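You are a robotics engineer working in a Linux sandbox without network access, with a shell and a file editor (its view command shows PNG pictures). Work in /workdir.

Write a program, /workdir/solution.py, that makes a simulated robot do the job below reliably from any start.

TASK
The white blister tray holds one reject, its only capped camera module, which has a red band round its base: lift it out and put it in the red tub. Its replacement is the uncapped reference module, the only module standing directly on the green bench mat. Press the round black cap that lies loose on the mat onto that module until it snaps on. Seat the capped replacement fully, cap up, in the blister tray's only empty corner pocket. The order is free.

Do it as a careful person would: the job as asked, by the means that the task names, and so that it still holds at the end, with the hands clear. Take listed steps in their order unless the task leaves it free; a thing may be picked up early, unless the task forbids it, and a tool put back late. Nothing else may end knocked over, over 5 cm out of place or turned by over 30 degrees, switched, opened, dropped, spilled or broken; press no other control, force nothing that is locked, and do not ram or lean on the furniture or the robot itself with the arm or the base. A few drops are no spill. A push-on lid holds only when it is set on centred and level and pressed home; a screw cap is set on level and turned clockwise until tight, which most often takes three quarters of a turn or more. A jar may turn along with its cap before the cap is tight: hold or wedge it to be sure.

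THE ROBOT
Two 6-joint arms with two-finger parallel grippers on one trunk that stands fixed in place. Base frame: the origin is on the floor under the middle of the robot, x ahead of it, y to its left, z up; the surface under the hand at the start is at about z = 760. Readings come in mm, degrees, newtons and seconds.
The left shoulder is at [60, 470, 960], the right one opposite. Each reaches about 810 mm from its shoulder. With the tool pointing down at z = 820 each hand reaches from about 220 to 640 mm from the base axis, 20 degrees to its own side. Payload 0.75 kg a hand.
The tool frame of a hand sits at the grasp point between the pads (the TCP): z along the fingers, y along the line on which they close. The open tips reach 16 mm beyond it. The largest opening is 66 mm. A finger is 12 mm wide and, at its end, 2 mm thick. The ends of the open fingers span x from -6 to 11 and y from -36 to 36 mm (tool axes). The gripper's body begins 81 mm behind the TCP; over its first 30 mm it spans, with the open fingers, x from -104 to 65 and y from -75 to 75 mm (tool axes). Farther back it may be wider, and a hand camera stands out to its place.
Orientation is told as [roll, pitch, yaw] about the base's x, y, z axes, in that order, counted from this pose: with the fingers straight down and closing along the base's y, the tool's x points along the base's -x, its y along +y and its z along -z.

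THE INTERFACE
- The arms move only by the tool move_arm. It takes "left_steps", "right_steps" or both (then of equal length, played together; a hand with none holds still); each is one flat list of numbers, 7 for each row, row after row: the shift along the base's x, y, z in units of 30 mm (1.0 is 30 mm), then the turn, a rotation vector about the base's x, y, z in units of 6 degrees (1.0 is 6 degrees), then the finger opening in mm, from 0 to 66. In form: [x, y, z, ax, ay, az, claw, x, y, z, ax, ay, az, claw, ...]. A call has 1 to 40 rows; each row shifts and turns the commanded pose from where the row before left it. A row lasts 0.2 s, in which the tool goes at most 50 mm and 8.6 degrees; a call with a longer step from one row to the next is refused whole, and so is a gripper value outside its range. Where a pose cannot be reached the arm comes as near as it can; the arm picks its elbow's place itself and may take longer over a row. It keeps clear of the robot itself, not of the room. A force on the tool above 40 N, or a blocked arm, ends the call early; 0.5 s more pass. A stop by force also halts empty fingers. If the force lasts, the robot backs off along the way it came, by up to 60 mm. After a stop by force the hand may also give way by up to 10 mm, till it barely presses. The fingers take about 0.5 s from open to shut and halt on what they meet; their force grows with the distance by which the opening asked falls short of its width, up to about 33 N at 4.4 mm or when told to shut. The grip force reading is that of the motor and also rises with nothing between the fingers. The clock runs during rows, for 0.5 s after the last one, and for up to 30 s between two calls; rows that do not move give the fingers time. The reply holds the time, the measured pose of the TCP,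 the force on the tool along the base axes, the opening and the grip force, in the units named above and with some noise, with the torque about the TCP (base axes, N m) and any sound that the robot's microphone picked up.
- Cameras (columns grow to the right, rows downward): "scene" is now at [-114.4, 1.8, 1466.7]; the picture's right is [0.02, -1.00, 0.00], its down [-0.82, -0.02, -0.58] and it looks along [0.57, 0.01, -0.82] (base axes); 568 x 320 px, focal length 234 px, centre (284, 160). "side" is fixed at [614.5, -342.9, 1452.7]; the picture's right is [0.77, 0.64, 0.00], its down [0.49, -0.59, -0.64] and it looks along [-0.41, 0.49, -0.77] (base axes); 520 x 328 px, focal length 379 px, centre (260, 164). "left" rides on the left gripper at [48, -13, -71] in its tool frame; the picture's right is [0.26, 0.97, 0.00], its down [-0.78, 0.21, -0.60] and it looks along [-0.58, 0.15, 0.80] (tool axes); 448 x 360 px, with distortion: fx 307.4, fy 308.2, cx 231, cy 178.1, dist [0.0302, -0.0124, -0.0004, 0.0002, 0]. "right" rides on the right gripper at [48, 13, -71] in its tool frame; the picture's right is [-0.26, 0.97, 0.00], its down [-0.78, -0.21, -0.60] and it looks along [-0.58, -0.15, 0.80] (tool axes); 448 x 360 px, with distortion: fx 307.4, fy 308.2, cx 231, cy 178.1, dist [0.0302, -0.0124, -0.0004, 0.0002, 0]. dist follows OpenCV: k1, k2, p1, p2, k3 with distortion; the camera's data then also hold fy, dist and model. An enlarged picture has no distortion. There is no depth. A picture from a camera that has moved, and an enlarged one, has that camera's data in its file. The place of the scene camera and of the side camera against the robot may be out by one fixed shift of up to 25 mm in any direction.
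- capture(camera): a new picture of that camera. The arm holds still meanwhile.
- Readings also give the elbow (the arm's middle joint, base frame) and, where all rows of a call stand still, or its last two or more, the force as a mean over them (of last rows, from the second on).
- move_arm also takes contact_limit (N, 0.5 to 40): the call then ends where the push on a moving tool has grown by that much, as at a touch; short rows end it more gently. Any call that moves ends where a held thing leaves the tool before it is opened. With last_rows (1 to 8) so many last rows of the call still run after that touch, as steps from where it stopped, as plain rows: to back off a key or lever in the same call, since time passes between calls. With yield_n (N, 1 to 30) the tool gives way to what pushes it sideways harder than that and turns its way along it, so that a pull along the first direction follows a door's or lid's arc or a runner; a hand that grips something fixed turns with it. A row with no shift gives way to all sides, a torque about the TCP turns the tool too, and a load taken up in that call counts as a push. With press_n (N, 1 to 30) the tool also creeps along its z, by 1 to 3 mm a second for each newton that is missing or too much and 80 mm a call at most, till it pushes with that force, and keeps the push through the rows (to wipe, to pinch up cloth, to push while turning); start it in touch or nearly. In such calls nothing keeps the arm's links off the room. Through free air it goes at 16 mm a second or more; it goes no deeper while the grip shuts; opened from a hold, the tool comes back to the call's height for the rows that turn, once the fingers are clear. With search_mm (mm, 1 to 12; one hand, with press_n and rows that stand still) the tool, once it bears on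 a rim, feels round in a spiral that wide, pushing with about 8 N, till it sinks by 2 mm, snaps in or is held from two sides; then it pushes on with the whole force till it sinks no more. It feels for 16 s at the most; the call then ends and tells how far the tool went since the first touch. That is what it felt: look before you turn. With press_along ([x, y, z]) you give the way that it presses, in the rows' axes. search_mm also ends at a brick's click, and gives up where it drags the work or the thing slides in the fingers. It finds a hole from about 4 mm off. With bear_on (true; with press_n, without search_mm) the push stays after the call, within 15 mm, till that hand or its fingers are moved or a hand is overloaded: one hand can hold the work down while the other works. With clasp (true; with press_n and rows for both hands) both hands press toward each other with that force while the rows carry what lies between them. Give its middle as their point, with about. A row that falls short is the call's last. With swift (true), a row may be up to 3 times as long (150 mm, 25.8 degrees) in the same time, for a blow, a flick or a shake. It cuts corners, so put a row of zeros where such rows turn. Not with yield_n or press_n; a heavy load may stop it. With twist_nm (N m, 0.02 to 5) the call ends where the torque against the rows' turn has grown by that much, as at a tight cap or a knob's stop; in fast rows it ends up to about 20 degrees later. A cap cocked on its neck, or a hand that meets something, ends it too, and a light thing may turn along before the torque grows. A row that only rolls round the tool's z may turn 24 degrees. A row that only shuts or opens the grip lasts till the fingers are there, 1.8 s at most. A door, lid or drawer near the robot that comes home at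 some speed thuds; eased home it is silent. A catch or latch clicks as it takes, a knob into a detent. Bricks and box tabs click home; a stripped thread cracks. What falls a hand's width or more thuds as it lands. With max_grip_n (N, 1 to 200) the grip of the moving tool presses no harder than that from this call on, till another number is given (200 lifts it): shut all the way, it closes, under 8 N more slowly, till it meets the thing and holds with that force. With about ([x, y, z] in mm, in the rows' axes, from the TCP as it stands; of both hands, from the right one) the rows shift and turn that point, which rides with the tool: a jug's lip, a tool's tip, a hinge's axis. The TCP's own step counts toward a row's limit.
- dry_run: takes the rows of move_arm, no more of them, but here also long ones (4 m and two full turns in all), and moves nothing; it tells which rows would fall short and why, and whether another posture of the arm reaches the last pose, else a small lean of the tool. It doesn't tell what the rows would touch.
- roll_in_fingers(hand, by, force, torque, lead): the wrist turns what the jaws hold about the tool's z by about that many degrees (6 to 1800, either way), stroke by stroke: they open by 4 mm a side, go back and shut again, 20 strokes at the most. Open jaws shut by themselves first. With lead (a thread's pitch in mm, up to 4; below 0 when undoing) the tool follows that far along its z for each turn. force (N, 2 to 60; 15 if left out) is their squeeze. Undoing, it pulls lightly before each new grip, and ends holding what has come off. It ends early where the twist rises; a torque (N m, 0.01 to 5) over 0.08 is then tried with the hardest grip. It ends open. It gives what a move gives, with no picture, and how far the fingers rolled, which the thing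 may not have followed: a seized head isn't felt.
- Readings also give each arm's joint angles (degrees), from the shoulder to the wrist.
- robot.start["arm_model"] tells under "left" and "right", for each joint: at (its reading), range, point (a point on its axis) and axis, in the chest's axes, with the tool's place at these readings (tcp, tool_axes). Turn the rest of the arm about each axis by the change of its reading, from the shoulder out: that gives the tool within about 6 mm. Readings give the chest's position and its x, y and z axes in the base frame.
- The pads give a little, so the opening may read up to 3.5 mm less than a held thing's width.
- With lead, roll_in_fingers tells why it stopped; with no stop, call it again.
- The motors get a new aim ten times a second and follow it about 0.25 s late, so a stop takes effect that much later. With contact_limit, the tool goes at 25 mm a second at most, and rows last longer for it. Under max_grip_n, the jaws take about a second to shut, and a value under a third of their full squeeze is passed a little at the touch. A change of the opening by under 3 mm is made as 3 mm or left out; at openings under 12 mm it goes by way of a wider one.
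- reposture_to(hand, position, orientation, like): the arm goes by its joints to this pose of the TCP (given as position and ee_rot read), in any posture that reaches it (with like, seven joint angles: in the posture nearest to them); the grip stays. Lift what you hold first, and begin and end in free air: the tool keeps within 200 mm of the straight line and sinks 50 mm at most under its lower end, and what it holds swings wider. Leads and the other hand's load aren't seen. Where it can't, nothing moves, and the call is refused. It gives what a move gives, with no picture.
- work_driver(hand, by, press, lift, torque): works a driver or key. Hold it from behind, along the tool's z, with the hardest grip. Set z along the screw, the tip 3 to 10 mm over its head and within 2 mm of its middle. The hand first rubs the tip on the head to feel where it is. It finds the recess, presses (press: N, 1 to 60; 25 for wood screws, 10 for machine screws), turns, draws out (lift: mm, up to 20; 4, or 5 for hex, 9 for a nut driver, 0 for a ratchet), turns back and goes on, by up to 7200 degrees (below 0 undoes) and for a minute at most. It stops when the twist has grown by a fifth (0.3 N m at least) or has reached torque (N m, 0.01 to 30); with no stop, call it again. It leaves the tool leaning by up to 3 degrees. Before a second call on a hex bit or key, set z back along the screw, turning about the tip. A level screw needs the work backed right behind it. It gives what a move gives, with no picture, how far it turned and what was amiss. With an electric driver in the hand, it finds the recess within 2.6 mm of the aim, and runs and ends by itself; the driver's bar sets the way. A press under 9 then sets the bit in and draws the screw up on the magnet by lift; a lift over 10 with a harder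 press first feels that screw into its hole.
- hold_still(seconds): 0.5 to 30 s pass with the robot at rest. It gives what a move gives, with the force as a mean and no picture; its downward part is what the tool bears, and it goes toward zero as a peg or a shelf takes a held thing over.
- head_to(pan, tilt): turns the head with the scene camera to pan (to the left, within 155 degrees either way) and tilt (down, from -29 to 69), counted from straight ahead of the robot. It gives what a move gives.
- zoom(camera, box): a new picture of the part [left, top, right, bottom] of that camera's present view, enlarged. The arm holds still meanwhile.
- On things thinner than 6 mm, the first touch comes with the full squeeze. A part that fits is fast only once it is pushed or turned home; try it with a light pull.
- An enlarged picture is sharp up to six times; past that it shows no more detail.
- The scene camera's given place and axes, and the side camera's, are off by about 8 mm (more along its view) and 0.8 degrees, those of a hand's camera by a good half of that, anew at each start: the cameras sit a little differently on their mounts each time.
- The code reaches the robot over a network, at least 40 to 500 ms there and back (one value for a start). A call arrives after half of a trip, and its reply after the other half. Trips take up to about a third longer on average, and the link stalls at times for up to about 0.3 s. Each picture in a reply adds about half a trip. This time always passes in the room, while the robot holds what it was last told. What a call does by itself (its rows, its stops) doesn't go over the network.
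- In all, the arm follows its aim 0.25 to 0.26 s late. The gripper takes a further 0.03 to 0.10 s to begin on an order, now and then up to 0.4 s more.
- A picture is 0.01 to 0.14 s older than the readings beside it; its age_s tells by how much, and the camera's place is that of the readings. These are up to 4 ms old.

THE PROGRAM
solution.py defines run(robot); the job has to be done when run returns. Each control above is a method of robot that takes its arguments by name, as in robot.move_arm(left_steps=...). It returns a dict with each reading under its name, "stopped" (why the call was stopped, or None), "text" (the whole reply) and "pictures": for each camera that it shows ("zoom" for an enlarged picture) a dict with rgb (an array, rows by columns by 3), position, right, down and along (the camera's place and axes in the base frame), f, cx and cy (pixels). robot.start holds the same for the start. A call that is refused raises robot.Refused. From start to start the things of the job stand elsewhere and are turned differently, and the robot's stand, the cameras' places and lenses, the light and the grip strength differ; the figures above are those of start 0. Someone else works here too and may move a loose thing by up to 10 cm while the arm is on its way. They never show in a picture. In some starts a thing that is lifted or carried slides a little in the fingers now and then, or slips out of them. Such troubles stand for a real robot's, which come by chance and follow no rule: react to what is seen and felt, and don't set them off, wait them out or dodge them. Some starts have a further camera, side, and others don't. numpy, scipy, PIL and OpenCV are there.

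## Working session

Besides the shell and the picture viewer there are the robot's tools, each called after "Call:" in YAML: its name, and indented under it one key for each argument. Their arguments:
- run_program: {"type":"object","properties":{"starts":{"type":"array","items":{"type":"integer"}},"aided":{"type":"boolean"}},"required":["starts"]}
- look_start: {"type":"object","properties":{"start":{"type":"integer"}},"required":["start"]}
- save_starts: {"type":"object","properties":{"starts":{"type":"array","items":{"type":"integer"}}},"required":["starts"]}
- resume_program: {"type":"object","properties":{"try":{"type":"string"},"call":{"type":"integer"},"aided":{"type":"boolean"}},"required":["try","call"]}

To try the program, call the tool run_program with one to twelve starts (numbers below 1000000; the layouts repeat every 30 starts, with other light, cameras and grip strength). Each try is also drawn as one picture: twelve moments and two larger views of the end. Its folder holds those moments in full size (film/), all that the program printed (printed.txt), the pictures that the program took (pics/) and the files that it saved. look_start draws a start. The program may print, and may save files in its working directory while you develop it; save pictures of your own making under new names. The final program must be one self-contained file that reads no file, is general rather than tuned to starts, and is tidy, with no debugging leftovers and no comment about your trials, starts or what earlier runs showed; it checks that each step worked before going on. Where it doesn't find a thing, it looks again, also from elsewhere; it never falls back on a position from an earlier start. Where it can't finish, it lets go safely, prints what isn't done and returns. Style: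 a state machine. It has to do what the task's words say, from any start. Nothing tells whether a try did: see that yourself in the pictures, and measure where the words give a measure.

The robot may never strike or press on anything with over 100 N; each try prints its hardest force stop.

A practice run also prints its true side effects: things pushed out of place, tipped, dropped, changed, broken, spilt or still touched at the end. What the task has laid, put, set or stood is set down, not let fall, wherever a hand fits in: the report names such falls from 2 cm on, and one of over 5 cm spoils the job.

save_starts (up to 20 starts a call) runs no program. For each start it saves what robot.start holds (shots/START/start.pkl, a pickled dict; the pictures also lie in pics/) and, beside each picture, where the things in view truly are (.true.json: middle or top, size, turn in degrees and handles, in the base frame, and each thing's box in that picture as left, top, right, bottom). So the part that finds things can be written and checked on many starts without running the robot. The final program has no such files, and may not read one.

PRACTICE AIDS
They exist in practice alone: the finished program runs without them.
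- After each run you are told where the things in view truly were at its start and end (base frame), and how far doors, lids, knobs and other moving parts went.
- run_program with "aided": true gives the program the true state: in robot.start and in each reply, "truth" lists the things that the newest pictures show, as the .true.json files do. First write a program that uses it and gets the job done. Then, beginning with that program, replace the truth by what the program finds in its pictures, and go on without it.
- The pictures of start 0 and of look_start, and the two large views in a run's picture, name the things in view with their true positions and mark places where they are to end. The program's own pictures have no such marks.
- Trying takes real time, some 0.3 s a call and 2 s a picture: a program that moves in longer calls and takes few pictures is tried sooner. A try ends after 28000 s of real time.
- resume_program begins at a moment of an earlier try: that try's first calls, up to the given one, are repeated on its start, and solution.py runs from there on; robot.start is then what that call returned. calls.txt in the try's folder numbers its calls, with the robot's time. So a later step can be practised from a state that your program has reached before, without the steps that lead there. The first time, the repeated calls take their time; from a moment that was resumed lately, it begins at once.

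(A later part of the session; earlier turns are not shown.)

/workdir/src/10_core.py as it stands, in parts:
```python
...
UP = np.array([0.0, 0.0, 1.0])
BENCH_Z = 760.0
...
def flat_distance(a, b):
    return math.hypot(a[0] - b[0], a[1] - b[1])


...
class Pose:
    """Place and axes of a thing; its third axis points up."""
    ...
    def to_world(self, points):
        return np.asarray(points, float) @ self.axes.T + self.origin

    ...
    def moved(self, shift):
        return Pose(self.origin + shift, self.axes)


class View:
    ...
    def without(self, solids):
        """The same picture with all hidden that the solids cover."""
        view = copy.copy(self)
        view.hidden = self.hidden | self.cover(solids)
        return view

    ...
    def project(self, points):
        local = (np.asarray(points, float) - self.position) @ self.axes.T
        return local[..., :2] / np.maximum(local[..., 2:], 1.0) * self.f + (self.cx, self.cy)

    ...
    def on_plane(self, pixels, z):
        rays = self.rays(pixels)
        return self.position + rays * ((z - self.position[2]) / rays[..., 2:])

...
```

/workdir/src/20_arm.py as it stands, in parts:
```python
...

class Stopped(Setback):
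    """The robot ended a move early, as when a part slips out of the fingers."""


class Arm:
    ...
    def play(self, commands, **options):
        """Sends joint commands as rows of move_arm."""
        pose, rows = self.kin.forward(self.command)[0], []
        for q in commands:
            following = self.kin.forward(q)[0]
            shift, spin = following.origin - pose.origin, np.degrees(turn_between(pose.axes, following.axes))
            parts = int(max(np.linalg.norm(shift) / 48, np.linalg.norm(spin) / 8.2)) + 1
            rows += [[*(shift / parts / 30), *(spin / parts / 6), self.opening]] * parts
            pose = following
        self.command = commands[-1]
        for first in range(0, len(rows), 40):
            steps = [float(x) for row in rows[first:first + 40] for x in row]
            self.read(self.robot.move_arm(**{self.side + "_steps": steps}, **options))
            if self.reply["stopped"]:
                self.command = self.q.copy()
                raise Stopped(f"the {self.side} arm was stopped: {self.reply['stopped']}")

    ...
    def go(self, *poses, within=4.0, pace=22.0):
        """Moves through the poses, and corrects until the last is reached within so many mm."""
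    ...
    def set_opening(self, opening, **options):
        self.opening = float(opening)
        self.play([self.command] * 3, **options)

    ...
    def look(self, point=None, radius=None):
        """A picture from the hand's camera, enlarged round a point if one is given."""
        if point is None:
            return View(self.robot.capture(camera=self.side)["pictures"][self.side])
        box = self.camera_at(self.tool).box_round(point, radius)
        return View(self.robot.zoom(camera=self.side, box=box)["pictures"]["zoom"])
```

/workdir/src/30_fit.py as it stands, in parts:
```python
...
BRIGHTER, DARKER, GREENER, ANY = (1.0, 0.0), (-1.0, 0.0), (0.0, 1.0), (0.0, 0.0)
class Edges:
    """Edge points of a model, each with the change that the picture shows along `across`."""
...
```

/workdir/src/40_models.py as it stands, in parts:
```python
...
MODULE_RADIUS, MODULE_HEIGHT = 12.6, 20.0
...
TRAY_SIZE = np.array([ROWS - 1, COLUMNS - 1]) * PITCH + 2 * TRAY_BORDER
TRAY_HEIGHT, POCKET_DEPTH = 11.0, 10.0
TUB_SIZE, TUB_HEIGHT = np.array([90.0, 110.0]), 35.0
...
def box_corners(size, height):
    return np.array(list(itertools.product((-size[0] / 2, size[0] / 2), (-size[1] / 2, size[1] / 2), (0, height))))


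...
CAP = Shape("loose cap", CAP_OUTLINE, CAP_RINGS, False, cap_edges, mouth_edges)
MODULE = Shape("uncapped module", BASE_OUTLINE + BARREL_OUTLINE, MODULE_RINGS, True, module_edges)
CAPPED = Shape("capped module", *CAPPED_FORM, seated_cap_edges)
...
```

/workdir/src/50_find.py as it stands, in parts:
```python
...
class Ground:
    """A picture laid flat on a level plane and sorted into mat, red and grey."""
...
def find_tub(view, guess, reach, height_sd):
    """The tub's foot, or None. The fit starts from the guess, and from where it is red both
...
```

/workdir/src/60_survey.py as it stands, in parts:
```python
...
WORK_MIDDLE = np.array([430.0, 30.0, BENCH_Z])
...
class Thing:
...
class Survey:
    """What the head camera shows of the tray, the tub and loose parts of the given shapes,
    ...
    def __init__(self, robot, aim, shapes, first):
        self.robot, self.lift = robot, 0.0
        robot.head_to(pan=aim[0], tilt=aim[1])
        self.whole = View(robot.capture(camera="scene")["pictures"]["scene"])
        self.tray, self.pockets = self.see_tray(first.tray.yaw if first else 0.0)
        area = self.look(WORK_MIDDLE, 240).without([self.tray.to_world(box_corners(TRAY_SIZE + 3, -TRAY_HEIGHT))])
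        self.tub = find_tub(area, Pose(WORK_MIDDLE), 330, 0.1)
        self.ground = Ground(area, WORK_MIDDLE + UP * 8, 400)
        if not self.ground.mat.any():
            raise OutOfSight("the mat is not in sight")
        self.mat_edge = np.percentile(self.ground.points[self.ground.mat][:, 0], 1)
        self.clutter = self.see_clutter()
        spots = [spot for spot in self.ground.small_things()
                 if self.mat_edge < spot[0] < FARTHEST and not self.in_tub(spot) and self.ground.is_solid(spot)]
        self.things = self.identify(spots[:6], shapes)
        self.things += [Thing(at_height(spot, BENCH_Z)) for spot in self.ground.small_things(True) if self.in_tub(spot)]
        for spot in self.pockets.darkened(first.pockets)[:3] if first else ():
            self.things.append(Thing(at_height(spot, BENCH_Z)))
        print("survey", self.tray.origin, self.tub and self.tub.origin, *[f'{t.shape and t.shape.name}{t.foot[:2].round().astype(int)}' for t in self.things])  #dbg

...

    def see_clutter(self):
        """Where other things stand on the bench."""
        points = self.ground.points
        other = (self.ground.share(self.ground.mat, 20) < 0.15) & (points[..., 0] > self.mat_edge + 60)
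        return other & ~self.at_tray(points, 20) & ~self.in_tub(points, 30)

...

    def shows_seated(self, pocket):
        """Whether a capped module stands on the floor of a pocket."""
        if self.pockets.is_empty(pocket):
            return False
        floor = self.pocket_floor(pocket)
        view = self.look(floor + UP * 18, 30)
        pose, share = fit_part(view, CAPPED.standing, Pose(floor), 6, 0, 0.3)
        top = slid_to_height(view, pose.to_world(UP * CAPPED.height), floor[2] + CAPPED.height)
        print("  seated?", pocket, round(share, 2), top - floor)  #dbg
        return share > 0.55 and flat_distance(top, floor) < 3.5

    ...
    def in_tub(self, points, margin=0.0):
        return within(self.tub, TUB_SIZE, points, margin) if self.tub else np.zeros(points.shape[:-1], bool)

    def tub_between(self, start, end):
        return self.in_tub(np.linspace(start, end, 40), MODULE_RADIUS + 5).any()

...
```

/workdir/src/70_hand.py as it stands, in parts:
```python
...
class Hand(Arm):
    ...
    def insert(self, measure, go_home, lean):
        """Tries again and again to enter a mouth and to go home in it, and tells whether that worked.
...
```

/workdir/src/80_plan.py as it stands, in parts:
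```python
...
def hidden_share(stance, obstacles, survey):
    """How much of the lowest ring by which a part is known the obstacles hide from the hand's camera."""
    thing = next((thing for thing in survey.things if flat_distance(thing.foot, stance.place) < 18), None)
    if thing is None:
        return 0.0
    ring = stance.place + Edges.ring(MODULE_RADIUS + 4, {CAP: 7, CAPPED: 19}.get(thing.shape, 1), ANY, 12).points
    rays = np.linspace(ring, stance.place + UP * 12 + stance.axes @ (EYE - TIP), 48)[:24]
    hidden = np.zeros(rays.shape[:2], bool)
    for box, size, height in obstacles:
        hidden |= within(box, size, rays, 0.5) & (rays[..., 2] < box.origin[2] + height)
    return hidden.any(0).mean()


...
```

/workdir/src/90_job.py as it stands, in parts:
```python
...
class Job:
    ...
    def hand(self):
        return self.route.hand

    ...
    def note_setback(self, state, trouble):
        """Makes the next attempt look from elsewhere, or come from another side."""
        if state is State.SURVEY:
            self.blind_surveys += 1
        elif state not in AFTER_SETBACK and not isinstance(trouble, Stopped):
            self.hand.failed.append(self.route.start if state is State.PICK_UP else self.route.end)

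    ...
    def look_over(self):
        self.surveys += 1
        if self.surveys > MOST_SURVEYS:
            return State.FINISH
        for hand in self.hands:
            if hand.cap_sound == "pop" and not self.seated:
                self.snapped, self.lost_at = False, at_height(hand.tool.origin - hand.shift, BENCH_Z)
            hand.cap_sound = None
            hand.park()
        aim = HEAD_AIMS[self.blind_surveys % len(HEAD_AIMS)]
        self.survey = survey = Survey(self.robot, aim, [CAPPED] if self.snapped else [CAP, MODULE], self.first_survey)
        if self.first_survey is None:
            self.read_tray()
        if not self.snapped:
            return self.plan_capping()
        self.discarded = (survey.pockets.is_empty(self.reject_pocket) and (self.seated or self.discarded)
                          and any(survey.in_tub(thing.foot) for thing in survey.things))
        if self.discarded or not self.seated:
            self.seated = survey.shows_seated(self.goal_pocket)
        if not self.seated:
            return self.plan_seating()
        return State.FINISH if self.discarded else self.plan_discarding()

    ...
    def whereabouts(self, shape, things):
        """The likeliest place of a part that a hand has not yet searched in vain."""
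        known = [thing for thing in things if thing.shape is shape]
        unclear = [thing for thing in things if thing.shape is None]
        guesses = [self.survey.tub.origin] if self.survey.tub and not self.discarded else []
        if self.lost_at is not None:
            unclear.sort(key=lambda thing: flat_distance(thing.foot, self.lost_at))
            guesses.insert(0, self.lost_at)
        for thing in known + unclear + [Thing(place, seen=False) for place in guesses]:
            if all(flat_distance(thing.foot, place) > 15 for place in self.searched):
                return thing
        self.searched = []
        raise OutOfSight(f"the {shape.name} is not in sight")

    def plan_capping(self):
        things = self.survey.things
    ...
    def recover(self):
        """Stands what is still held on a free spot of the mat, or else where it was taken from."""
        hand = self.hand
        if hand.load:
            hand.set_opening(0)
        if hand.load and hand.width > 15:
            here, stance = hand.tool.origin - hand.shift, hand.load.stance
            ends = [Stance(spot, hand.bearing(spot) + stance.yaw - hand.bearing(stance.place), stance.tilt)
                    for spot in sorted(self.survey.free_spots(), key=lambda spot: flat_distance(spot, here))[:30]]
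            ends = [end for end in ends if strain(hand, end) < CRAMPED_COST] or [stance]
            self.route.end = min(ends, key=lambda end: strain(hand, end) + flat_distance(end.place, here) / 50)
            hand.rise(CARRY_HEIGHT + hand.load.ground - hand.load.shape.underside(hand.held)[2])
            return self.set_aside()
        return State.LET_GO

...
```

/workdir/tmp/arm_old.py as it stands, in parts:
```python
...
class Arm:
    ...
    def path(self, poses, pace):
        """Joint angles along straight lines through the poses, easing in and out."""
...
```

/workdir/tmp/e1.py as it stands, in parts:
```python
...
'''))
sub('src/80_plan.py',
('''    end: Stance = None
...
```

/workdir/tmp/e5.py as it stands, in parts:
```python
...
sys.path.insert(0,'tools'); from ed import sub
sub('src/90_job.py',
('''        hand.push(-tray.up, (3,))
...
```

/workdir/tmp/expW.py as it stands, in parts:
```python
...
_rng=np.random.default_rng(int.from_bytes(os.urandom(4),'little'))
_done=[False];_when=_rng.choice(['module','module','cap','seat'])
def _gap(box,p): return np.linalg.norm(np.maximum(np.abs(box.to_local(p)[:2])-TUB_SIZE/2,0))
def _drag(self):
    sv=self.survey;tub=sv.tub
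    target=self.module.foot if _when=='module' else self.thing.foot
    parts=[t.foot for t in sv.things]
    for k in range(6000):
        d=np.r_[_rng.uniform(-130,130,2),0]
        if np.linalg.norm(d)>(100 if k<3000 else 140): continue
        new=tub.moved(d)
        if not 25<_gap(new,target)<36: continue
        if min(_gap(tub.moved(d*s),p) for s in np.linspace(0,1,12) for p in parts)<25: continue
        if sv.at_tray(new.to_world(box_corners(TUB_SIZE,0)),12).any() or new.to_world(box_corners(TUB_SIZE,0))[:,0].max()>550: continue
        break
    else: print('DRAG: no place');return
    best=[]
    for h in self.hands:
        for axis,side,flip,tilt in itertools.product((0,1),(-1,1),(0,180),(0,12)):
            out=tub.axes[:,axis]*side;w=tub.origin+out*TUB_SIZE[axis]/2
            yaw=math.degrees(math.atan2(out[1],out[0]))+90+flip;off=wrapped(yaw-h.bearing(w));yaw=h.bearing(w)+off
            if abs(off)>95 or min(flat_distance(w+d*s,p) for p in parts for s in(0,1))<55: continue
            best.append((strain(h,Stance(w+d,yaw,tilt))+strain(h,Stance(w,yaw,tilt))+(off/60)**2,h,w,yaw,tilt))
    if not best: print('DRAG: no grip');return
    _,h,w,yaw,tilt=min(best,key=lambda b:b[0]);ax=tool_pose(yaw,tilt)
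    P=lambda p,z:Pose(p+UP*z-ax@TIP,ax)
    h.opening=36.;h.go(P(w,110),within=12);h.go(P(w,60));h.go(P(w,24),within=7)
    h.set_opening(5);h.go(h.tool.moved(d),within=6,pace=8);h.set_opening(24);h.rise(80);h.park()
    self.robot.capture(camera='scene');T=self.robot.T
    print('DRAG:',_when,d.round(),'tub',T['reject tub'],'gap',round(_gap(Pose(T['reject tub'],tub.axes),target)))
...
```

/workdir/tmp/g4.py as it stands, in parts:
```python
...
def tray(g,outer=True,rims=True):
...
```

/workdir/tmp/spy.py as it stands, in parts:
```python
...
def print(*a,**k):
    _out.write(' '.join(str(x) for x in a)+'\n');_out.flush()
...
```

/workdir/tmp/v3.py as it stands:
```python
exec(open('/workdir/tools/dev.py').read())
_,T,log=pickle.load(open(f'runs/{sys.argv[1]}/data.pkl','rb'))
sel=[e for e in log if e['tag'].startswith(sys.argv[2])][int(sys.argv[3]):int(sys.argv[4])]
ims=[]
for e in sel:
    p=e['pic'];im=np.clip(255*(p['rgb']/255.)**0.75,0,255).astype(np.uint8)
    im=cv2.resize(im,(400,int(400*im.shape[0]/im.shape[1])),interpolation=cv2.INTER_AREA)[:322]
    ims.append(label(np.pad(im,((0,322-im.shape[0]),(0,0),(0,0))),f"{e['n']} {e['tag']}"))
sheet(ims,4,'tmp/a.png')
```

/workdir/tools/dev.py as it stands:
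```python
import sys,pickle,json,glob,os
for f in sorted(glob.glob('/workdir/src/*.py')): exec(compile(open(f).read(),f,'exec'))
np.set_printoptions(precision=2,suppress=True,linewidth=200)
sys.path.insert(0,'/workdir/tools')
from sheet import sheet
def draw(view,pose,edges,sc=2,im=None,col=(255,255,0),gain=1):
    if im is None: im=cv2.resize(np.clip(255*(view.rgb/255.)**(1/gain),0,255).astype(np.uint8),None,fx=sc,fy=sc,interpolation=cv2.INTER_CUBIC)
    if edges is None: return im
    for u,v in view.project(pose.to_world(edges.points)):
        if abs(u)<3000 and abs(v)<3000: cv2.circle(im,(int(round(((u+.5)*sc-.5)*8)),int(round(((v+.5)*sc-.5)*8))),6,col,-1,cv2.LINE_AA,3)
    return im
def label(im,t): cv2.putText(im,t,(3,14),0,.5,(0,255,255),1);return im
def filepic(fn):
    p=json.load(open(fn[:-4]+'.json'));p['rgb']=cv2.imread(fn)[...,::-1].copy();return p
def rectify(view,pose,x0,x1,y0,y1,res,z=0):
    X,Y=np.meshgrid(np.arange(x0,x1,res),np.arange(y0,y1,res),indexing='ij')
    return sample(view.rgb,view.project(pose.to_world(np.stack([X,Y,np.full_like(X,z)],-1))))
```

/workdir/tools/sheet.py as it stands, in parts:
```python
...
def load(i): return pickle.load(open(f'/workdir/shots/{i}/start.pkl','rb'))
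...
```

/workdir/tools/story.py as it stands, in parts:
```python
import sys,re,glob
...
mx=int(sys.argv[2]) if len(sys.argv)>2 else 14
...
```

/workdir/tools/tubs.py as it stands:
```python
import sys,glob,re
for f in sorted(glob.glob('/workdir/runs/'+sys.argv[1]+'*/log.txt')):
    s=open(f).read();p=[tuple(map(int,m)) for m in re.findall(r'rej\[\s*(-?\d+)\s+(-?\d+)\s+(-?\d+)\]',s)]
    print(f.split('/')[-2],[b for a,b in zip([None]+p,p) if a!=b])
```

Call:
run_program:
  starts: [180,181,182,183,184,185,186,187]
  aided: true

```text
start 180: the program ran to its end; ended at 177 s after 160 calls; force stops 0; side effects: none; picture: runs/050_start180/film.png
truly, at the start (base frame, mm): red-banded reject module middle [432.0, -153.0, 771.0], turned -90.0 degrees; reject tub middle [326.0, 44.0, 777.0], turned -179.0 degrees; reference module middle [406.0, 35.0, 770.0], turned -52.0 degrees; fourth end pocket top [432.0, -86.0, 761.0], turned 90.0 degrees; round cap middle [432.0, -153.0, 778.0], turned -90.0 degrees; camera module middle [432.0, -220.0, 771.0], turned 90.0 degrees; camera module middle [431.0, -255.0, 771.0], turned 89.0 degrees; camera module middle [466.0, -221.0, 771.0], turned 88.0 degrees; camera module middle [466.0, -254.0, 771.0], turned 85.0 degrees; camera module middle [499.0, -187.0, 771.0], turned 98.0 degrees; camera module middle [500.0, -154.0, 771.0], turned 88.0 degrees; camera module middle [500.0, -221.0, 771.0], turned 93.0 degrees; camera module middle [500.0, -120.0, 771.0], turned 90.0 degrees; camera module middle [500.0, -255.0, 771.0], turned 97.0 degrees; camera module middle [499.0, -86.0, 771.0], turned 91.0 degrees; camera module middle [533.0, -187.0, 771.0], turned 98.0 degrees
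truly, at the end (base frame, mm): red-banded reject module middle [327.0, 41.0, 774.0], turned -86.0 degrees; reject tub middle [326.0, 44.0, 777.0], turned -179.0 degrees; reference module middle [434.0, -84.0, 771.0], turned -11.0 degrees; fourth end pocket top [433.0, -85.0, 761.0], turned 90.0 degrees; camera module middle [432.0, -254.0, 771.0], turned 89.0 degrees; camera module middle [432.0, -220.0, 771.0], turned 90.0 degrees; camera module middle [466.0, -254.0, 771.0], turned 85.0 degrees; camera module middle [466.0, -220.0, 771.0], turned 88.0 degrees; camera module middle [500.0, -254.0, 771.0], turned 97.0 degrees; camera module middle [500.0, -220.0, 771.0], turned 93.0 degrees; camera module middle [534.0, -254.0, 771.0], turned 86.0 degrees; camera module middle [500.0, -186.0, 771.0], turned 98.0 degrees; camera module middle [534.0, -221.0, 771.0], turned 89.0 degrees; camera module middle [500.0, -153.0, 771.0], turned 88.0 degrees; round cap middle [327.0, 41.0, 781.0], turned -86.0 degrees; round cap middle [434.0, -84.0, 778.0], turned -14.0 degrees

start 181: the program ran to its end; ended at 400 s after 248 calls; force stops 0; side effects: none; picture: runs/050_start181/film.png
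truly, at the start (base frame, mm): red-banded reject module middle [382.0, -103.0, 771.0], turned -90.0 degrees; reject tub middle [298.0, 120.0, 777.0], turned 64.0 degrees; reference module middle [443.0, 91.0, 770.0], turned -164.0 degrees; fourth end pocket top [382.0, -36.0, 761.0], turned 90.0 degrees; round cap middle [382.0, -103.0, 778.0], turned -90.0 degrees; camera module middle [382.0, -170.0, 771.0], turned 90.0 degrees; camera module middle [416.0, -171.0, 771.0], turned 88.0 degrees; camera module middle [381.0, -205.0, 771.0], turned 89.0 degrees; camera module middle [450.0, -104.0, 771.0], turned 88.0 degrees; camera module middle [449.0, -137.0, 771.0], turned 98.0 degrees; camera module middle [416.0, -204.0, 771.0], turned 85.0 degrees; camera module middle [450.0, -70.0, 771.0], turned 90.0 degrees; camera module middle [450.0, -171.0, 771.0], turned 93.0 degrees; camera module middle [449.0, -36.0, 771.0], turned 91.0 degrees; camera module middle [450.0, -205.0, 771.0], turned 97.0 degrees; camera module middle [483.0, -104.0, 771.0], turned 95.0 degrees
truly, at the end (base frame, mm): red-banded reject module middle [319.0, 139.0, 774.0], turned -65.0 degrees; reject tub middle [318.0, 137.0, 777.0], turned 70.0 degrees; reference module middle [384.0, -37.0, 771.0], turned 120.0 degrees; fourth end pocket top [383.0, -36.0, 761.0], turned 90.0 degrees; camera module middle [382.0, -205.0, 771.0], turned 89.0 degrees; round cap middle [319.0, 139.0, 781.0], turned -65.0 degrees; camera module middle [416.0, -204.0, 771.0], turned 85.0 degrees; camera module middle [382.0, -170.0, 771.0], turned 90.0 degrees; camera module middle [450.0, -205.0, 771.0], turned 97.0 degrees; camera module middle [416.0, -171.0, 771.0], turned 88.0 degrees;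 camera module middle [450.0, -171.0, 771.0], turned 93.0 degrees; camera module middle [484.0, -204.0, 771.0], turned 86.0 degrees; camera module middle [484.0, -171.0, 771.0], turned 89.0 degrees; camera module middle [450.0, -137.0, 771.0], turned 98.0 degrees; camera module middle [517.0, -205.0, 771.0], turned 91.0 degrees; camera module middle [483.0, -137.0, 771.0], turned 98.0 degrees

start 182: the program ran to its end; ended at 241 s after 168 calls; force stops 0; side effects: none; picture: runs/050_start182/film.png
truly, at the start (base frame, mm): red-banded reject module middle [482.0, -203.0, 771.0], turned -90.0 degrees; reject tub middle [369.0, -6.0, 777.0], turned 95.0 degrees; reference module middle [496.0, 7.0, 770.0], turned 145.0 degrees; fourth end pocket top [482.0, -136.0, 761.0], turned 90.0 degrees; round cap middle [520.0, 80.0, 766.0], turned -90.0 degrees; camera module middle [549.0, -136.0, 771.0], turned 91.0 degrees; round cap middle [482.0, -203.0, 778.0], turned -90.0 degrees; camera module middle [550.0, -170.0, 771.0], turned 90.0 degrees; camera module middle [583.0, -136.0, 771.0], turned 89.0 degrees; camera module middle [482.0, -270.0, 771.0], turned 90.0 degrees; camera module middle [481.0, -305.0, 771.0], turned 89.0 degrees; camera module middle [584.0, -169.0, 771.0], turned 90.0 degrees; camera module middle [550.0, -204.0, 771.0], turned 88.0 degrees; camera module middle [617.0, -136.0, 771.0], turned 85.0 degrees; camera module middle [516.0, -271.0, 771.0], turned 88.0 degrees; camera module middle [516.0, -304.0, 771.0], turned 85.0 degrees
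truly, at the end (base frame, mm): red-banded reject module middle [397.0, 25.0, 774.0], turned -67.0 degrees; reject tub middle [397.0, 26.0, 777.0], turned 86.0 degrees; reference module middle [484.0, -134.0, 771.0], turned 133.0 degrees; fourth end pocket top [483.0, -135.0, 761.0], turned 90.0 degrees; camera module middle [482.0, -303.0, 771.0], turned 89.0 degrees; camera module middle [482.0, -269.0, 771.0], turned 90.0 degrees; camera module middle [516.0, -303.0, 771.0], turned 85.0 degrees; camera module middle [516.0, -270.0, 771.0], turned 88.0 degrees; camera module middle [550.0, -304.0, 771.0], turned 96.0 degrees; camera module middle [550.0, -270.0, 771.0], turned 93.0 degrees; camera module middle [550.0, -236.0, 771.0], turned 98.0 degrees; round cap middle [484.0, -134.0, 778.0], turned -137.0 degrees; camera module middle [584.0, -304.0, 771.0], turned 86.0 degrees; camera module middle [550.0, -203.0, 771.0], turned 88.0 degrees; camera module middle [584.0, -270.0, 771.0], turned 89.0 degrees; camera module middle [583.0, -236.0, 771.0], turned 97.0 degrees

start 183: the program ran to its end; ended at 458 s after 473 calls; force stops 0; side effects: reject tub was pushed out of place; picture: runs/050_start183/film.png
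truly, at the start (base frame, mm): red-banded reject module middle [432.0, -153.0, 771.0], turned -90.0 degrees; reject tub middle [366.0, 79.0, 777.0], turned 25.0 degrees; reference module middle [515.0, 64.0, 770.0], turned 44.0 degrees; fourth end pocket top [432.0, -86.0, 761.0], turned 90.0 degrees; round cap middle [470.0, 130.0, 766.0], turned -90.0 degrees; round cap middle [432.0, -153.0, 778.0], turned -90.0 degrees; camera module middle [432.0, -220.0, 771.0], turned 90.0 degrees; camera module middle [431.0, -255.0, 771.0], turned 89.0 degrees; camera module middle [499.0, -86.0, 771.0], turned 91.0 degrees; camera module middle [500.0, -120.0, 771.0], turned 90.0 degrees; camera module middle [466.0, -221.0, 771.0], turned 88.0 degrees; camera module middle [500.0, -154.0, 771.0], turned 88.0 degrees; camera module middle [499.0, -187.0, 771.0], turned 98.0 degrees; camera module middle [466.0, -254.0, 771.0], turned 85.0 degrees; camera module middle [500.0, -221.0, 771.0], turned 93.0 degrees; camera module middle [533.0, -86.0, 771.0], turned 89.0 degrees
truly, at the end (base frame, mm): red-banded reject module middle [419.0, 58.0, 774.0], turned -76.0 degrees; reject tub middle [418.0, 60.0, 777.0], turned 35.0 degrees; reference module middle [434.0, -86.0, 771.0], turned 13.0 degrees; fourth end pocket top [434.0, -88.0, 761.0], turned 90.0 degrees; camera module middle [434.0, -257.0, 771.0], turned 89.0 degrees; camera module middle [434.0, -222.0, 771.0], turned 90.0 degrees; camera module middle [468.0, -256.0, 771.0], turned 86.0 degrees; camera module middle [468.0, -223.0, 771.0], turned 88.0 degrees; camera module middle [502.0, -257.0, 771.0], turned 97.0 degrees; camera module middle [502.0, -223.0, 771.0], turned 93.0 degrees; camera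 module middle [536.0, -256.0, 771.0], turned 86.0 degrees; camera module middle [501.0, -189.0, 771.0], turned 98.0 degrees; camera module middle [536.0, -223.0, 771.0], turned 90.0 degrees; camera module middle [502.0, -156.0, 771.0], turned 88.0 degrees; round cap middle [434.0, -86.0, 778.0], turned 157.0 degrees; camera module middle [569.0, -256.0, 771.0], turned 91.0 degrees

start 184: the program ran to its end; ended at 263 s after 163 calls; force stops 0; side effects: none; picture: runs/050_start184/film.png
truly, at the start (base frame, mm): red-banded reject module middle [382.0, -103.0, 771.0], turned -90.0 degrees; reject tub middle [354.0, 84.0, 777.0], turned 145.0 degrees; reference module middle [488.0, 40.0, 770.0], turned -142.0 degrees; fourth end pocket top [382.0, -36.0, 761.0], turned 90.0 degrees; round cap middle [382.0, -103.0, 778.0], turned -90.0 degrees; camera module middle [382.0, -170.0, 771.0], turned 90.0 degrees; camera module middle [416.0, -171.0, 771.0], turned 88.0 degrees; camera module middle [381.0, -205.0, 771.0], turned 89.0 degrees; camera module middle [450.0, -104.0, 771.0], turned 88.0 degrees; camera module middle [449.0, -137.0, 771.0], turned 98.0 degrees; camera module middle [450.0, -70.0, 771.0], turned 90.0 degrees; camera module middle [416.0, -204.0, 771.0], turned 85.0 degrees; camera module middle [450.0, -171.0, 771.0], turned 93.0 degrees; camera module middle [449.0, -36.0, 771.0], turned 91.0 degrees; camera module middle [483.0, -104.0, 771.0], turned 95.0 degrees; camera module middle [450.0, -205.0, 771.0], turned 97.0 degrees
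truly, at the end (base frame, mm): red-banded reject module middle [370.0, 93.0, 774.0], turned -67.0 degrees; reject tub middle [373.0, 96.0, 777.0], turned 151.0 degrees; reference module middle [384.0, -38.0, 771.0], turned -157.0 degrees; fourth end pocket top [383.0, -37.0, 761.0], turned 90.0 degrees; camera module middle [383.0, -206.0, 771.0], turned 89.0 degrees; camera module middle [417.0, -205.0, 771.0], turned 85.0 degrees; camera module middle [383.0, -171.0, 771.0], turned 90.0 degrees; camera module middle [451.0, -206.0, 771.0], turned 97.0 degrees; camera module middle [417.0, -172.0, 771.0], turned 88.0 degrees; camera module middle [451.0, -172.0, 771.0], turned 93.0 degrees; camera module middle [485.0, -205.0, 771.0], turned 86.0 degrees; round cap middle [370.0, 93.0, 781.0], turned -67.0 degrees; camera module middle [485.0, -172.0, 771.0], turned 90.0 degrees; camera module middle [450.0, -138.0, 771.0], turned 98.0 degrees; camera module middle [518.0, -205.0, 771.0], turned 91.0 degrees; camera module middle [484.0, -138.0, 771.0], turned 98.0 degrees

start 185: the program ran to its end; ended at 183 s after 152 calls; force stops 0; side effects: none; picture: runs/050_start185/film.png
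truly, at the start (base frame, mm): red-banded reject module middle [432.0, -153.0, 771.0], turned -90.0 degrees; reject tub middle [335.0, 30.0, 777.0], turned -59.0 degrees; reference module middle [463.0, -7.0, 770.0], turned -32.0 degrees; fourth end pocket top [432.0, -86.0, 761.0], turned 90.0 degrees; round cap middle [470.0, 130.0, 766.0], turned -90.0 degrees; round cap middle [432.0, -153.0, 778.0], turned -90.0 degrees; camera module middle [432.0, -220.0, 771.0], turned 90.0 degrees; camera module middle [431.0, -255.0, 771.0], turned 89.0 degrees; camera module middle [499.0, -86.0, 771.0], turned 91.0 degrees; camera module middle [466.0, -221.0, 771.0], turned 88.0 degrees; camera module middle [466.0, -254.0, 771.0], turned 85.0 degrees; camera module middle [533.0, -86.0, 771.0], turned 89.0 degrees; camera module middle [500.0, -154.0, 771.0], turned 88.0 degrees; camera module middle [499.0, -187.0, 771.0], turned 98.0 degrees; camera module middle [500.0, -120.0, 771.0], turned 90.0 degrees; camera module middle [500.0, -221.0, 771.0], turned 93.0 degrees
truly, at the end (base frame, mm): red-banded reject module middle [361.0, 25.0, 774.0], turned -74.0 degrees; reject tub middle [360.0, 27.0, 777.0], turned -50.0 degrees; reference module middle [434.0, -82.0, 771.0], turned -45.0 degrees; fourth end pocket top [433.0, -83.0, 761.0], turned 89.0 degrees; camera module middle [431.0, -252.0, 771.0], turned 88.0 degrees; camera module middle [431.0, -217.0, 771.0], turned 89.0 degrees; camera module middle [465.0, -252.0, 771.0], turned 85.0 degrees; camera module middle [466.0, -218.0, 771.0], turned 87.0 degrees; camera module middle [499.0, -252.0, 771.0], turned 96.0 degrees; camera module middle [500.0, -218.0, 771.0], turned 93.0 degrees; camera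 module middle [533.0, -252.0, 771.0], turned 85.0 degrees; camera module middle [499.0, -184.0, 771.0], turned 98.0 degrees; camera module middle [534.0, -219.0, 771.0], turned 89.0 degrees; camera module middle [500.0, -151.0, 771.0], turned 88.0 degrees; round cap middle [434.0, -82.0, 778.0], turned -112.0 degrees; camera module middle [567.0, -253.0, 771.0], turned 90.0 degrees

start 186: the program ran to its end; ended at 444 s after 208 calls; force stops 0; side effects: reject tub was pushed out of place; picture: runs/050_start186/film.png
truly, at the start (base frame, mm): red-banded reject module middle [432.0, -153.0, 771.0], turned -90.0 degrees; reject tub middle [362.0, 100.0, 777.0], turned -96.0 degrees; reference module middle [481.0, 178.0, 770.0], turned 30.0 degrees; fourth end pocket top [432.0, -86.0, 761.0], turned 90.0 degrees; round cap middle [470.0, 130.0, 766.0], turned -90.0 degrees; round cap middle [432.0, -153.0, 778.0], turned -90.0 degrees; camera module middle [432.0, -220.0, 771.0], turned 90.0 degrees; camera module middle [431.0, -255.0, 771.0], turned 89.0 degrees; camera module middle [466.0, -221.0, 771.0], turned 88.0 degrees; camera module middle [499.0, -86.0, 771.0], turned 91.0 degrees; camera module middle [466.0, -254.0, 771.0], turned 85.0 degrees; camera module middle [500.0, -154.0, 771.0], turned 88.0 degrees; camera module middle [499.0, -187.0, 771.0], turned 98.0 degrees; camera module middle [500.0, -120.0, 771.0], turned 90.0 degrees; camera module middle [500.0, -221.0, 771.0], turned 93.0 degrees; camera module middle [533.0, -86.0, 771.0], turned 89.0 degrees
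truly, at the end (base frame, mm): red-banded reject module middle [432.0, -153.0, 771.0], turned -90.0 degrees; reject tub middle [430.0, 100.0, 777.0], turned -99.0 degrees; reference module middle [481.0, 178.0, 770.0], turned 30.0 degrees; fourth end pocket top [432.0, -86.0, 761.0], turned 90.0 degrees; camera module middle [431.0, -255.0, 771.0], turned 89.0 degrees; camera module middle [432.0, -220.0, 771.0], turned 90.0 degrees; camera module middle [466.0, -254.0, 771.0], turned 85.0 degrees; camera module middle [466.0, -221.0, 771.0], turned 88.0 degrees; camera module middle [500.0, -255.0, 771.0], turned 97.0 degrees; round cap middle [432.0, -153.0, 778.0], turned -90.0 degrees; camera module middle [500.0, -221.0, 771.0], turned 93.0 degrees; camera module middle [533.0, -254.0, 771.0], turned 86.0 degrees; camera module middle [499.0, -187.0, 771.0], turned 98.0 degrees; camera module middle [534.0, -221.0, 771.0], turned 90.0 degrees; camera module middle [500.0, -154.0, 771.0], turned 88.0 degrees; camera module middle [567.0, -254.0, 771.0], turned 91.0 degrees

start 187: the program ran to its end; ended at 271 s after 228 calls; force stops 0; side effects: reject tub was pushed out of place; picture: runs/050_start187/film.png
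truly, at the start (base frame, mm): red-banded reject module middle [432.0, -153.0, 771.0], turned -90.0 degrees; reject tub middle [345.0, 36.0, 777.0], turned 151.0 degrees; reference module middle [463.0, -21.0, 770.0], turned -51.0 degrees; fourth end pocket top [432.0, -86.0, 761.0], turned 90.0 degrees; round cap middle [432.0, -153.0, 778.0], turned -90.0 degrees; camera module middle [432.0, -220.0, 771.0], turned 90.0 degrees; camera module middle [431.0, -255.0, 771.0], turned 89.0 degrees; round cap middle [470.0, 130.0, 766.0], turned -90.0 degrees; camera module middle [466.0, -221.0, 771.0], turned 88.0 degrees; camera module middle [500.0, -154.0, 771.0], turned 88.0 degrees; camera module middle [466.0, -254.0, 771.0], turned 85.0 degrees; camera module middle [500.0, -120.0, 771.0], turned 90.0 degrees; camera module middle [499.0, -187.0, 771.0], turned 98.0 degrees; camera module middle [499.0, -86.0, 771.0], turned 91.0 degrees; camera module middle [500.0, -221.0, 771.0], turned 93.0 degrees; camera module middle [500.0, -255.0, 771.0], turned 97.0 degrees
truly, at the end (base frame, mm): red-banded reject module middle [328.0, 104.0, 774.0], turned -67.0 degrees; reject tub middle [323.0, 106.0, 777.0], turned 162.0 degrees; reference module middle [435.0, -81.0, 771.0], turned -48.0 degrees; fourth end pocket top [433.0, -82.0, 761.0], turned 89.0 degrees; camera module middle [431.0, -251.0, 771.0], turned 88.0 degrees; camera module middle [432.0, -216.0, 771.0], turned 89.0 degrees; camera module middle [465.0, -251.0, 771.0], turned 85.0 degrees; camera module middle [466.0, -217.0, 771.0], turned 87.0 degrees; round cap middle [328.0, 104.0, 781.0], turned -67.0 degrees; camera module middle [499.0, -252.0, 771.0], turned 96.0 degrees; camera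 module middle [500.0, -218.0, 771.0], turned 92.0 degrees; camera module middle [533.0, -252.0, 771.0], turned 85.0 degrees; camera module middle [500.0, -184.0, 771.0], turned 98.0 degrees; camera module middle [534.0, -218.0, 771.0], turned 89.0 degrees; camera module middle [500.0, -151.0, 771.0], turned 88.0 degrees; camera module middle [567.0, -252.0, 771.0], turned 90.0 degrees
```

```bash
cd /workdir; python3 tools/story.py 050 | cut -c1-220; python3 tools/tubs.py 050
```

```text
-- 050_start180 4
 l2.4 PRESS_CAP <DRAG: no place> snap
 r6.2 SEAT
 r1.5 DISCARD
 The job is done.
-- 050_start181 7
 l0.1 PRESS_CAP <DRAG: module [58 3 0] tub [318 137 777] gap 60> snap
 l0.1 SEAT <SEAT: the held thing left the tool>
 r0.0 SEAT {rou[359 35 772]/90 ref[361 28 772]/90} l4.6 SET_ASIDE <PICK_UP: the held thing left the tool>
 r0.0 SEAT {rou[355 33 772]/90 ref[357 27 772]/90} l4.8 SET_ASIDE
 l0.0 SEAT
 r2.5 DISCARD
 The job is done.
-- 050_start182 4
 l1.8 PRESS_CAP snap
 r0.8 SEAT <DRAG: seat [35 55 0] tub [397 26 777] gap 30>
 r0.9 DISCARD
 The job is done.
-- 050_start183 8
 l0.2 PRESS_CAP <DRAG: module [79 -58 0] tub [419 62 777] gap 45> <PICK_UP: the fingers do not get round the loose cap>
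 l1.3 SET_ASIDE
 l4.0 PRESS_CAP snap
 l9.6 SEAT <SEAT: the replacement does not go into the pocket>
 l0.0 SET_ASIDE
 r0.0 SEAT
 r2.1 DISCARD
 The job is done.
-- 050_start184 4
 l0.2 PRESS_CAP <DRAG: cap [34 10 0] tub [373 96 777] gap 35> snap
 l0.2 SEAT
 l2.8 DISCARD
 The job is done.
-- 050_start185 4
 l0.2 PRESS_CAP <DRAG: module [47 -64 0] tub [360 27 777] gap 38> snap
 r0.8 SEAT
 r1.8 DISCARD
 The job is done.
-- 050_start186 13
 l1.5 PRESS_CAP <DRAG: module [25 46 0] tub [380 106 777] gap 50> <PICK_UP: the loose cap is no longer where it was>
 l1.5 PRESS_CAP l7.1 SET_ASIDE <PICK_UP: does not see the loose cap>
 <SURVEY: the loose cap is not in sight>
 l1.4 PRESS_CAP l7.5 SET_ASIDE <PICK_UP: two looks at the loose cap do not agree>
 <SURVEY: the loose cap is not in sight>
 l1.5 PRESS_CAP l17.2 SET_ASIDE <PICK_UP: two looks at the loose cap do not agree>
 <SURVEY: the loose cap is not in sight>
 l1.5 PRESS_CAP l19.8 SET_ASIDE <PICK_UP: does not see the loose cap>
 <SURVEY: the loose cap is not in sight>
 l1.4 PRESS_CAP l4.6 SET_ASIDE <PICK_UP: something is in the left hand's way>
 l1.5 PRESS_CAP l11.3 SET_ASIDE <PICK_UP: the loose cap is no longer where it was>
 l1.5 PRESS_CAP l12.8 SET_ASIDE <PICK_UP: the left fingers are 31 mm apart, which is no part's width>
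 Not done: the cap is not snapped onto the replacement; the replacement is not seated in th
-- 050_start187 6
 l2.8 SET_ASIDE
 l0.0 PRESS_CAP snap
 l0.6 SET_ASIDE <DRAG: seat [-45 78 0] tub [323 107 777] gap 25>
 r0.5 SEAT
 r3.3 DISCARD
 The job is done.
050_start180 [(326, 44, 777)]
050_start181 [(298, 120, 777), (318, 137, 777)]
050_start182 [(369, -6, 777), (397, 26, 777)]
050_start183 [(366, 79, 777), (418, 60, 777)]
050_start184 [(354, 84, 777), (373, 96, 777)]
050_start185 [(335, 30, 777), (360, 27, 777)]
050_start186 [(362, 100, 777), (392, 109, 777), (400, 103, 777), (430, 100, 777)]
050_start187 [(345, 36, 777), (323, 106, 777)]
```

```bash
cd /workdir; grep -v "adv \|snk \|lower \|rise \|identify\|darkened\|  tub" runs/050_start186/log.txt | sed -n 3,50p | cut -c1-150; python3 tmp/v3.py 050_start186 PICK_UP 1 13
```

```text
== SURVEY t=0
survey [ 546.18 -184.04  771.00] [ 365.44   88.66  759.98] uncapped module[ 485  164] loose cap[ 472  116]
  greys [0.6, 0.21, 0.2]
  seated? (0, 3) 0.75 [-0.40 -0.29 23.05]
route left 1.5 PRESS_CAP [(543, 15, 16), (524, 0, 16)] 0
TRUE rou[ 470  130  766]/0 ref[ 481  178  770]/0 red[ 432 -153  771]/0 rej[ 362  100  777]/0
== PICK_UP t=6
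DRAG: module [ 25.00  46.00   0.00] tub [ 380.00  106.00  777.00] gap 50
  cand loose cap [ 466.17  140.37  768.00] [ 471.29  140.17  750.82] [ 0.04 -0.01  1.00] 1.0
  take [-14.69   6.24  46.35] [ 0.04 -0.01  1.00] (3, 0.92)
  take [-6.53  2.14 34.84] [ 0.04 -0.01  1.00] (3, 0.78)
PICK_UP: the loose cap is no longer where it was
== RECOVER t=48
== LET_GO t=48
== SURVEY t=53
survey [ 545.92 -183.93  771.00] [ 395.25   96.82  759.98] uncapped module[ 485  164]
route left 1.5 PRESS_CAP [(501, -15, 12), (524, 0, 12)] 0
TRUE rou[ 470  130  766]/0 ref[ 481  178  770]/0 red[ 432 -153  771]/0 rej[ 392  109  777]/0
== PICK_UP t=56
  cand loose cap [ 472.59  185.05  758.32] [ 473.26  185.07  746.88] [ 0.05  0.02  1.00] 0.33
  coarse [ 463.18  185.85  772.16] [ 0.06  0.26  0.96] 0.26
  coarse [ 467.03  186.44  770.25] [ 0.01  0.02 -1.00] 0.5
  cand uncapped module [ 472.59  185.05  758.32] [ 478.56  185.18  747.14] [ 0.03 -0.01  1.00] 0.9
  cand loose cap [ 277.59   75.55  758.32] [ 273.88   70.38  743.25] [ 0.00 -0.00  1.00] 0.06
  coarse [ 273.85   69.23  738.28] [ 0.27  0.29  0.92] 0.06
  coarse [ 272.55   71.14  743.08] [-0.31 -0.31 -0.90] 0.15
  cand uncapped module [ 277.59   75.55  758.32] [ 269.45   68.98  725.17] [ 0.00 -0.00  1.00] 0.21
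  tumbled [ 282.44   67.88  735.21] [-0.99 -0.08  0.15] 0.42 0.46
  cand loose cap [ 466.59  192.55  758.32] [ 457.25  195.30  761.68] [ 0.02 -0.01  1.00] 0.4
  coarse [ 470.38  189.76  758.15] [-0.28  0.20  0.94] 0.28
  coarse [ 459.08  193.05  769.17] [-0.31 -0.01 -0.95] 0.39
  cand uncapped module [ 466.59  192.55  758.32] [ 475.46  188.14  745.61] [ 0.02  0.00  1.00] 0.9
  cand loose cap [ 270.09  156.55  758.32] [ 273.14  150.07  731.83] [-0.01  0.00  1.00] 0.06
  coarse [ 274.35  152.86  718.22] [ 0.00  0.31  0.95] 0.13
  coarse [ 270.06  144.63  751.21] [-0.29 -0.30 -0.91] 0.06
  cand uncapped module [ 270.09  156.55  758.32] [ 266.14  152.65  760.73] [-0.00  0.00  1.00] 0.06
  tumbled [ 272.87  151.05  720.90] [ 0.99  0.02  0.10] 0.5 0.44
  cand loose cap [ 471.09  138.55  758.32] [ 466.46  136.88  750.79] [ 0.04 -0.02  1.00] 0.62
  coarse [ 478.87  134.63  728.53] [ 0.10 -0.23  0.97] 0.34
  coarse [ 480.39  134.14  737.65] [-0.26 -0.04 -0.97] 0.43
  cand uncapped module [ 471.09  138.55  758.32] [ 481.73  132.46  720.82] [ 0.03  0.00  1.00] 0.29
  tumbled [ 463.72  129.95  727.95] [ 0.25  0.97  0.01] 0.61 0.81
route left 7.1 SET_ASIDE [(530, 117, -26), (471, 30, 30)] 34
PICK_UP: the left hand does not see the loose cap
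== RECOVER t=120
== LET_GO t=120
== SURVEY t=120
survey [ 545.92 -183.93  771.00] [ 395.25   96.78  759.99] uncapped module[ 485  164]
```

View /workdir/tmp/a.png

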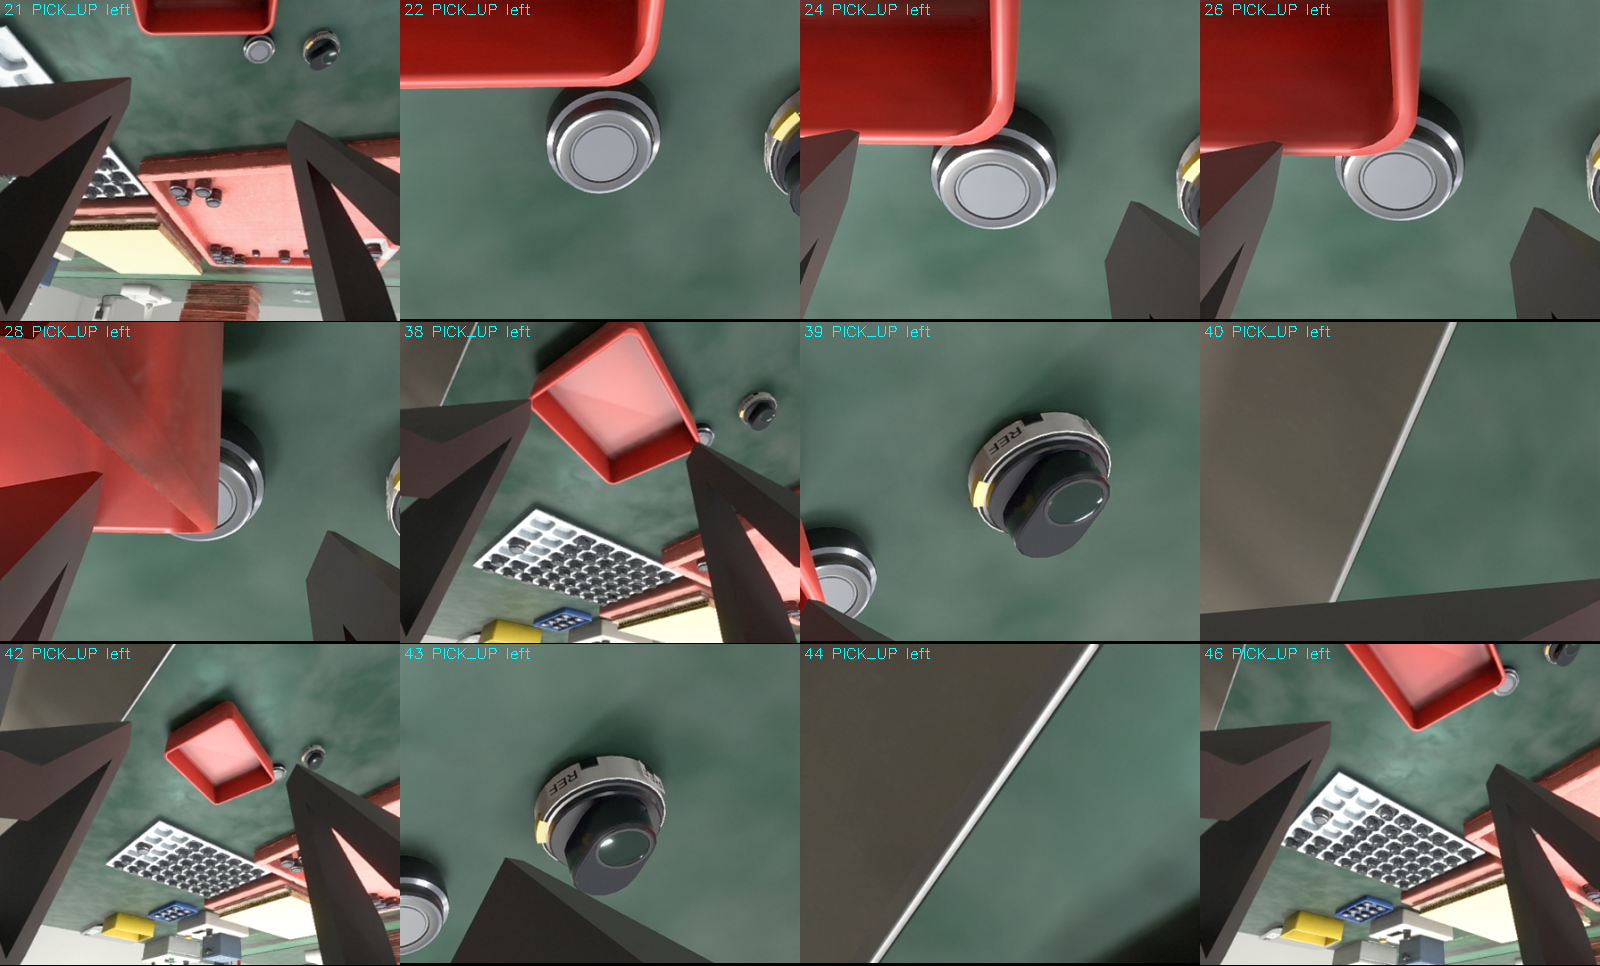

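```bash
cd /workdir; python3 - <<'E'
import sys;sys.path.insert(0,'tools');from ed import sub
sub('src/20_arm.py',
('''class Stopped(Setback):
    """The robot ended a move early, as when a part slips out of the fingers."""
''','''class Mishap(Setback):
    """Something has happened that is no fault of the plan, as when a part slips or a thing is moved."""
'''),
('raise Stopped(','raise Mishap('))
sub('src/60_survey.py',
('''        area = self.look(WORK_MIDDLE, 240).without([self.tray.to_world(box_corners(TRAY_SIZE + 3, -TRAY_HEIGHT))])
        self.tub = find_tub(area, Pose(WORK_MIDDLE), 330, 0.1)
        self.ground = Ground(area, WORK_MIDDLE + UP * 8, 400)
''','''        area, self.ground = self.see_ground()
        self.tub = find_tub(area, Pose(WORK_MIDDLE), 330, 0.1)
'''),
('''    def see_clutter(self):''','''    def see_ground(self):
        """A picture of the work area without the tray, and the same laid flat."""
        area = self.look(WORK_MIDDLE, 240).without([self.tray.to_world(box_corners(TRAY_SIZE + 3, -TRAY_HEIGHT))])
        return area, Ground(area, WORK_MIDDLE + UP * 8, 400)

    def see_clutter(self):'''),
('''    def shows_seated(self, pocket):''','''    def recall(self, earlier):
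        """Keeps those things of an earlier survey that the tub now hides."""
        for thing in earlier.things:
            rim_level = self.whole.on_plane(self.whole.project(thing.foot), BENCH_Z + TUB_HEIGHT)
            if (self.tub_between(thing.foot, rim_level) and not self.in_tub(thing.foot, 5)
                    and all(flat_distance(thing.foot, other.foot) > 20 for other in self.things)):
                self.things.append(Thing(thing.foot))
                print("  recalled", thing.foot)  #dbg

    def tub_has_moved(self):
        """Whether a new picture shows the mat where the tub stood."""
        if self.tub is None:
            return False
        ground = Ground(self.look(self.tub.origin, 110), self.tub.origin, 75)
        print("  tub moved?", round(ground.mat[self.in_tub(ground.points, -6)].mean(), 3), round(ground.red[self.in_tub(ground.points, -6)].mean(), 2))  #dbg
        return ground.mat[self.in_tub(ground.points, -6)].mean() > 0.08

    def shows_seated(self, pocket):'''))
sub('src/80_plan.py',
('''    thing = next((thing for thing in survey.things if flat_distance(thing.foot, stance.place) < 18), None)
    if thing is None:
        return 0.0
    ring = stance.place + Edges.ring(MODULE_RADIUS + 4, {CAP: 7, CAPPED: 19}.get(thing.shape, 1), ANY, 12).points
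''','''    shapes = [thing.shape for thing in survey.things if flat_distance(thing.foot, stance.place) < 18]
    if not shapes and survey.in_tub(stance.place):
        return 0.0
    ring_height = 19 if CAPPED in shapes else 7 if CAP in shapes else 1
    ring = stance.place + Edges.ring(MODULE_RADIUS + 4, ring_height, ANY, 12).points
'''))
sub('src/90_job.py',
("isinstance(trouble, Stopped)","isinstance(trouble, Mishap)"),
('''        self.survey = survey = Survey(self.robot, aim, [CAPPED] if self.snapped else [CAP, MODULE], self.first_survey)
''','''        survey = Survey(self.robot, aim, [CAPPED] if self.snapped else [CAP, MODULE], self.first_survey)
        if self.survey:
            survey.recall(self.survey)
        self.survey = survey
'''),
('''        self.searched = []
        sunk =''','''        self.searched = []
        if self.survey.tub_has_moved():
            raise Mishap("the tub has been moved")
        sunk ='''),
('''            here, stance = hand.tool.origin - hand.shift, hand.load.stance
''','''            if self.survey.tub_has_moved():
                _, self.survey.ground = self.survey.see_ground()
            here, stance = hand.tool.origin - hand.shift, hand.load.stance
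'''))
sub('tmp/expW.py',("h.set_opening(5);h.go(h.tool.moved(d),within=6,pace=8)","h.set_opening(0,max_grip_n=200);h.go(h.tool.moved(d),within=6,pace=8)"),
("['module','module','cap','seat']","['module','cap','cap','seat']"))
E
grep -n "def on_plane" -A6 src/10_core.py; python3 tools/build.py tmp/expW.py tmp/spy.py
```

```text
177:    def on_plane(self, pixels, z):
178-        rays = self.rays(pixels)
179-        return self.position + rays * ((z - self.position[2]) / rays[..., 2:])
180-
181-    def inside(self, pixels, margin=0):
182-        u, v = pixels[..., 0], pixels[..., 1]
183-        return (u >= margin) & (u <= self.width - 1 - margin) & (v >= margin) & (v <= self.height - 1 - margin)
```

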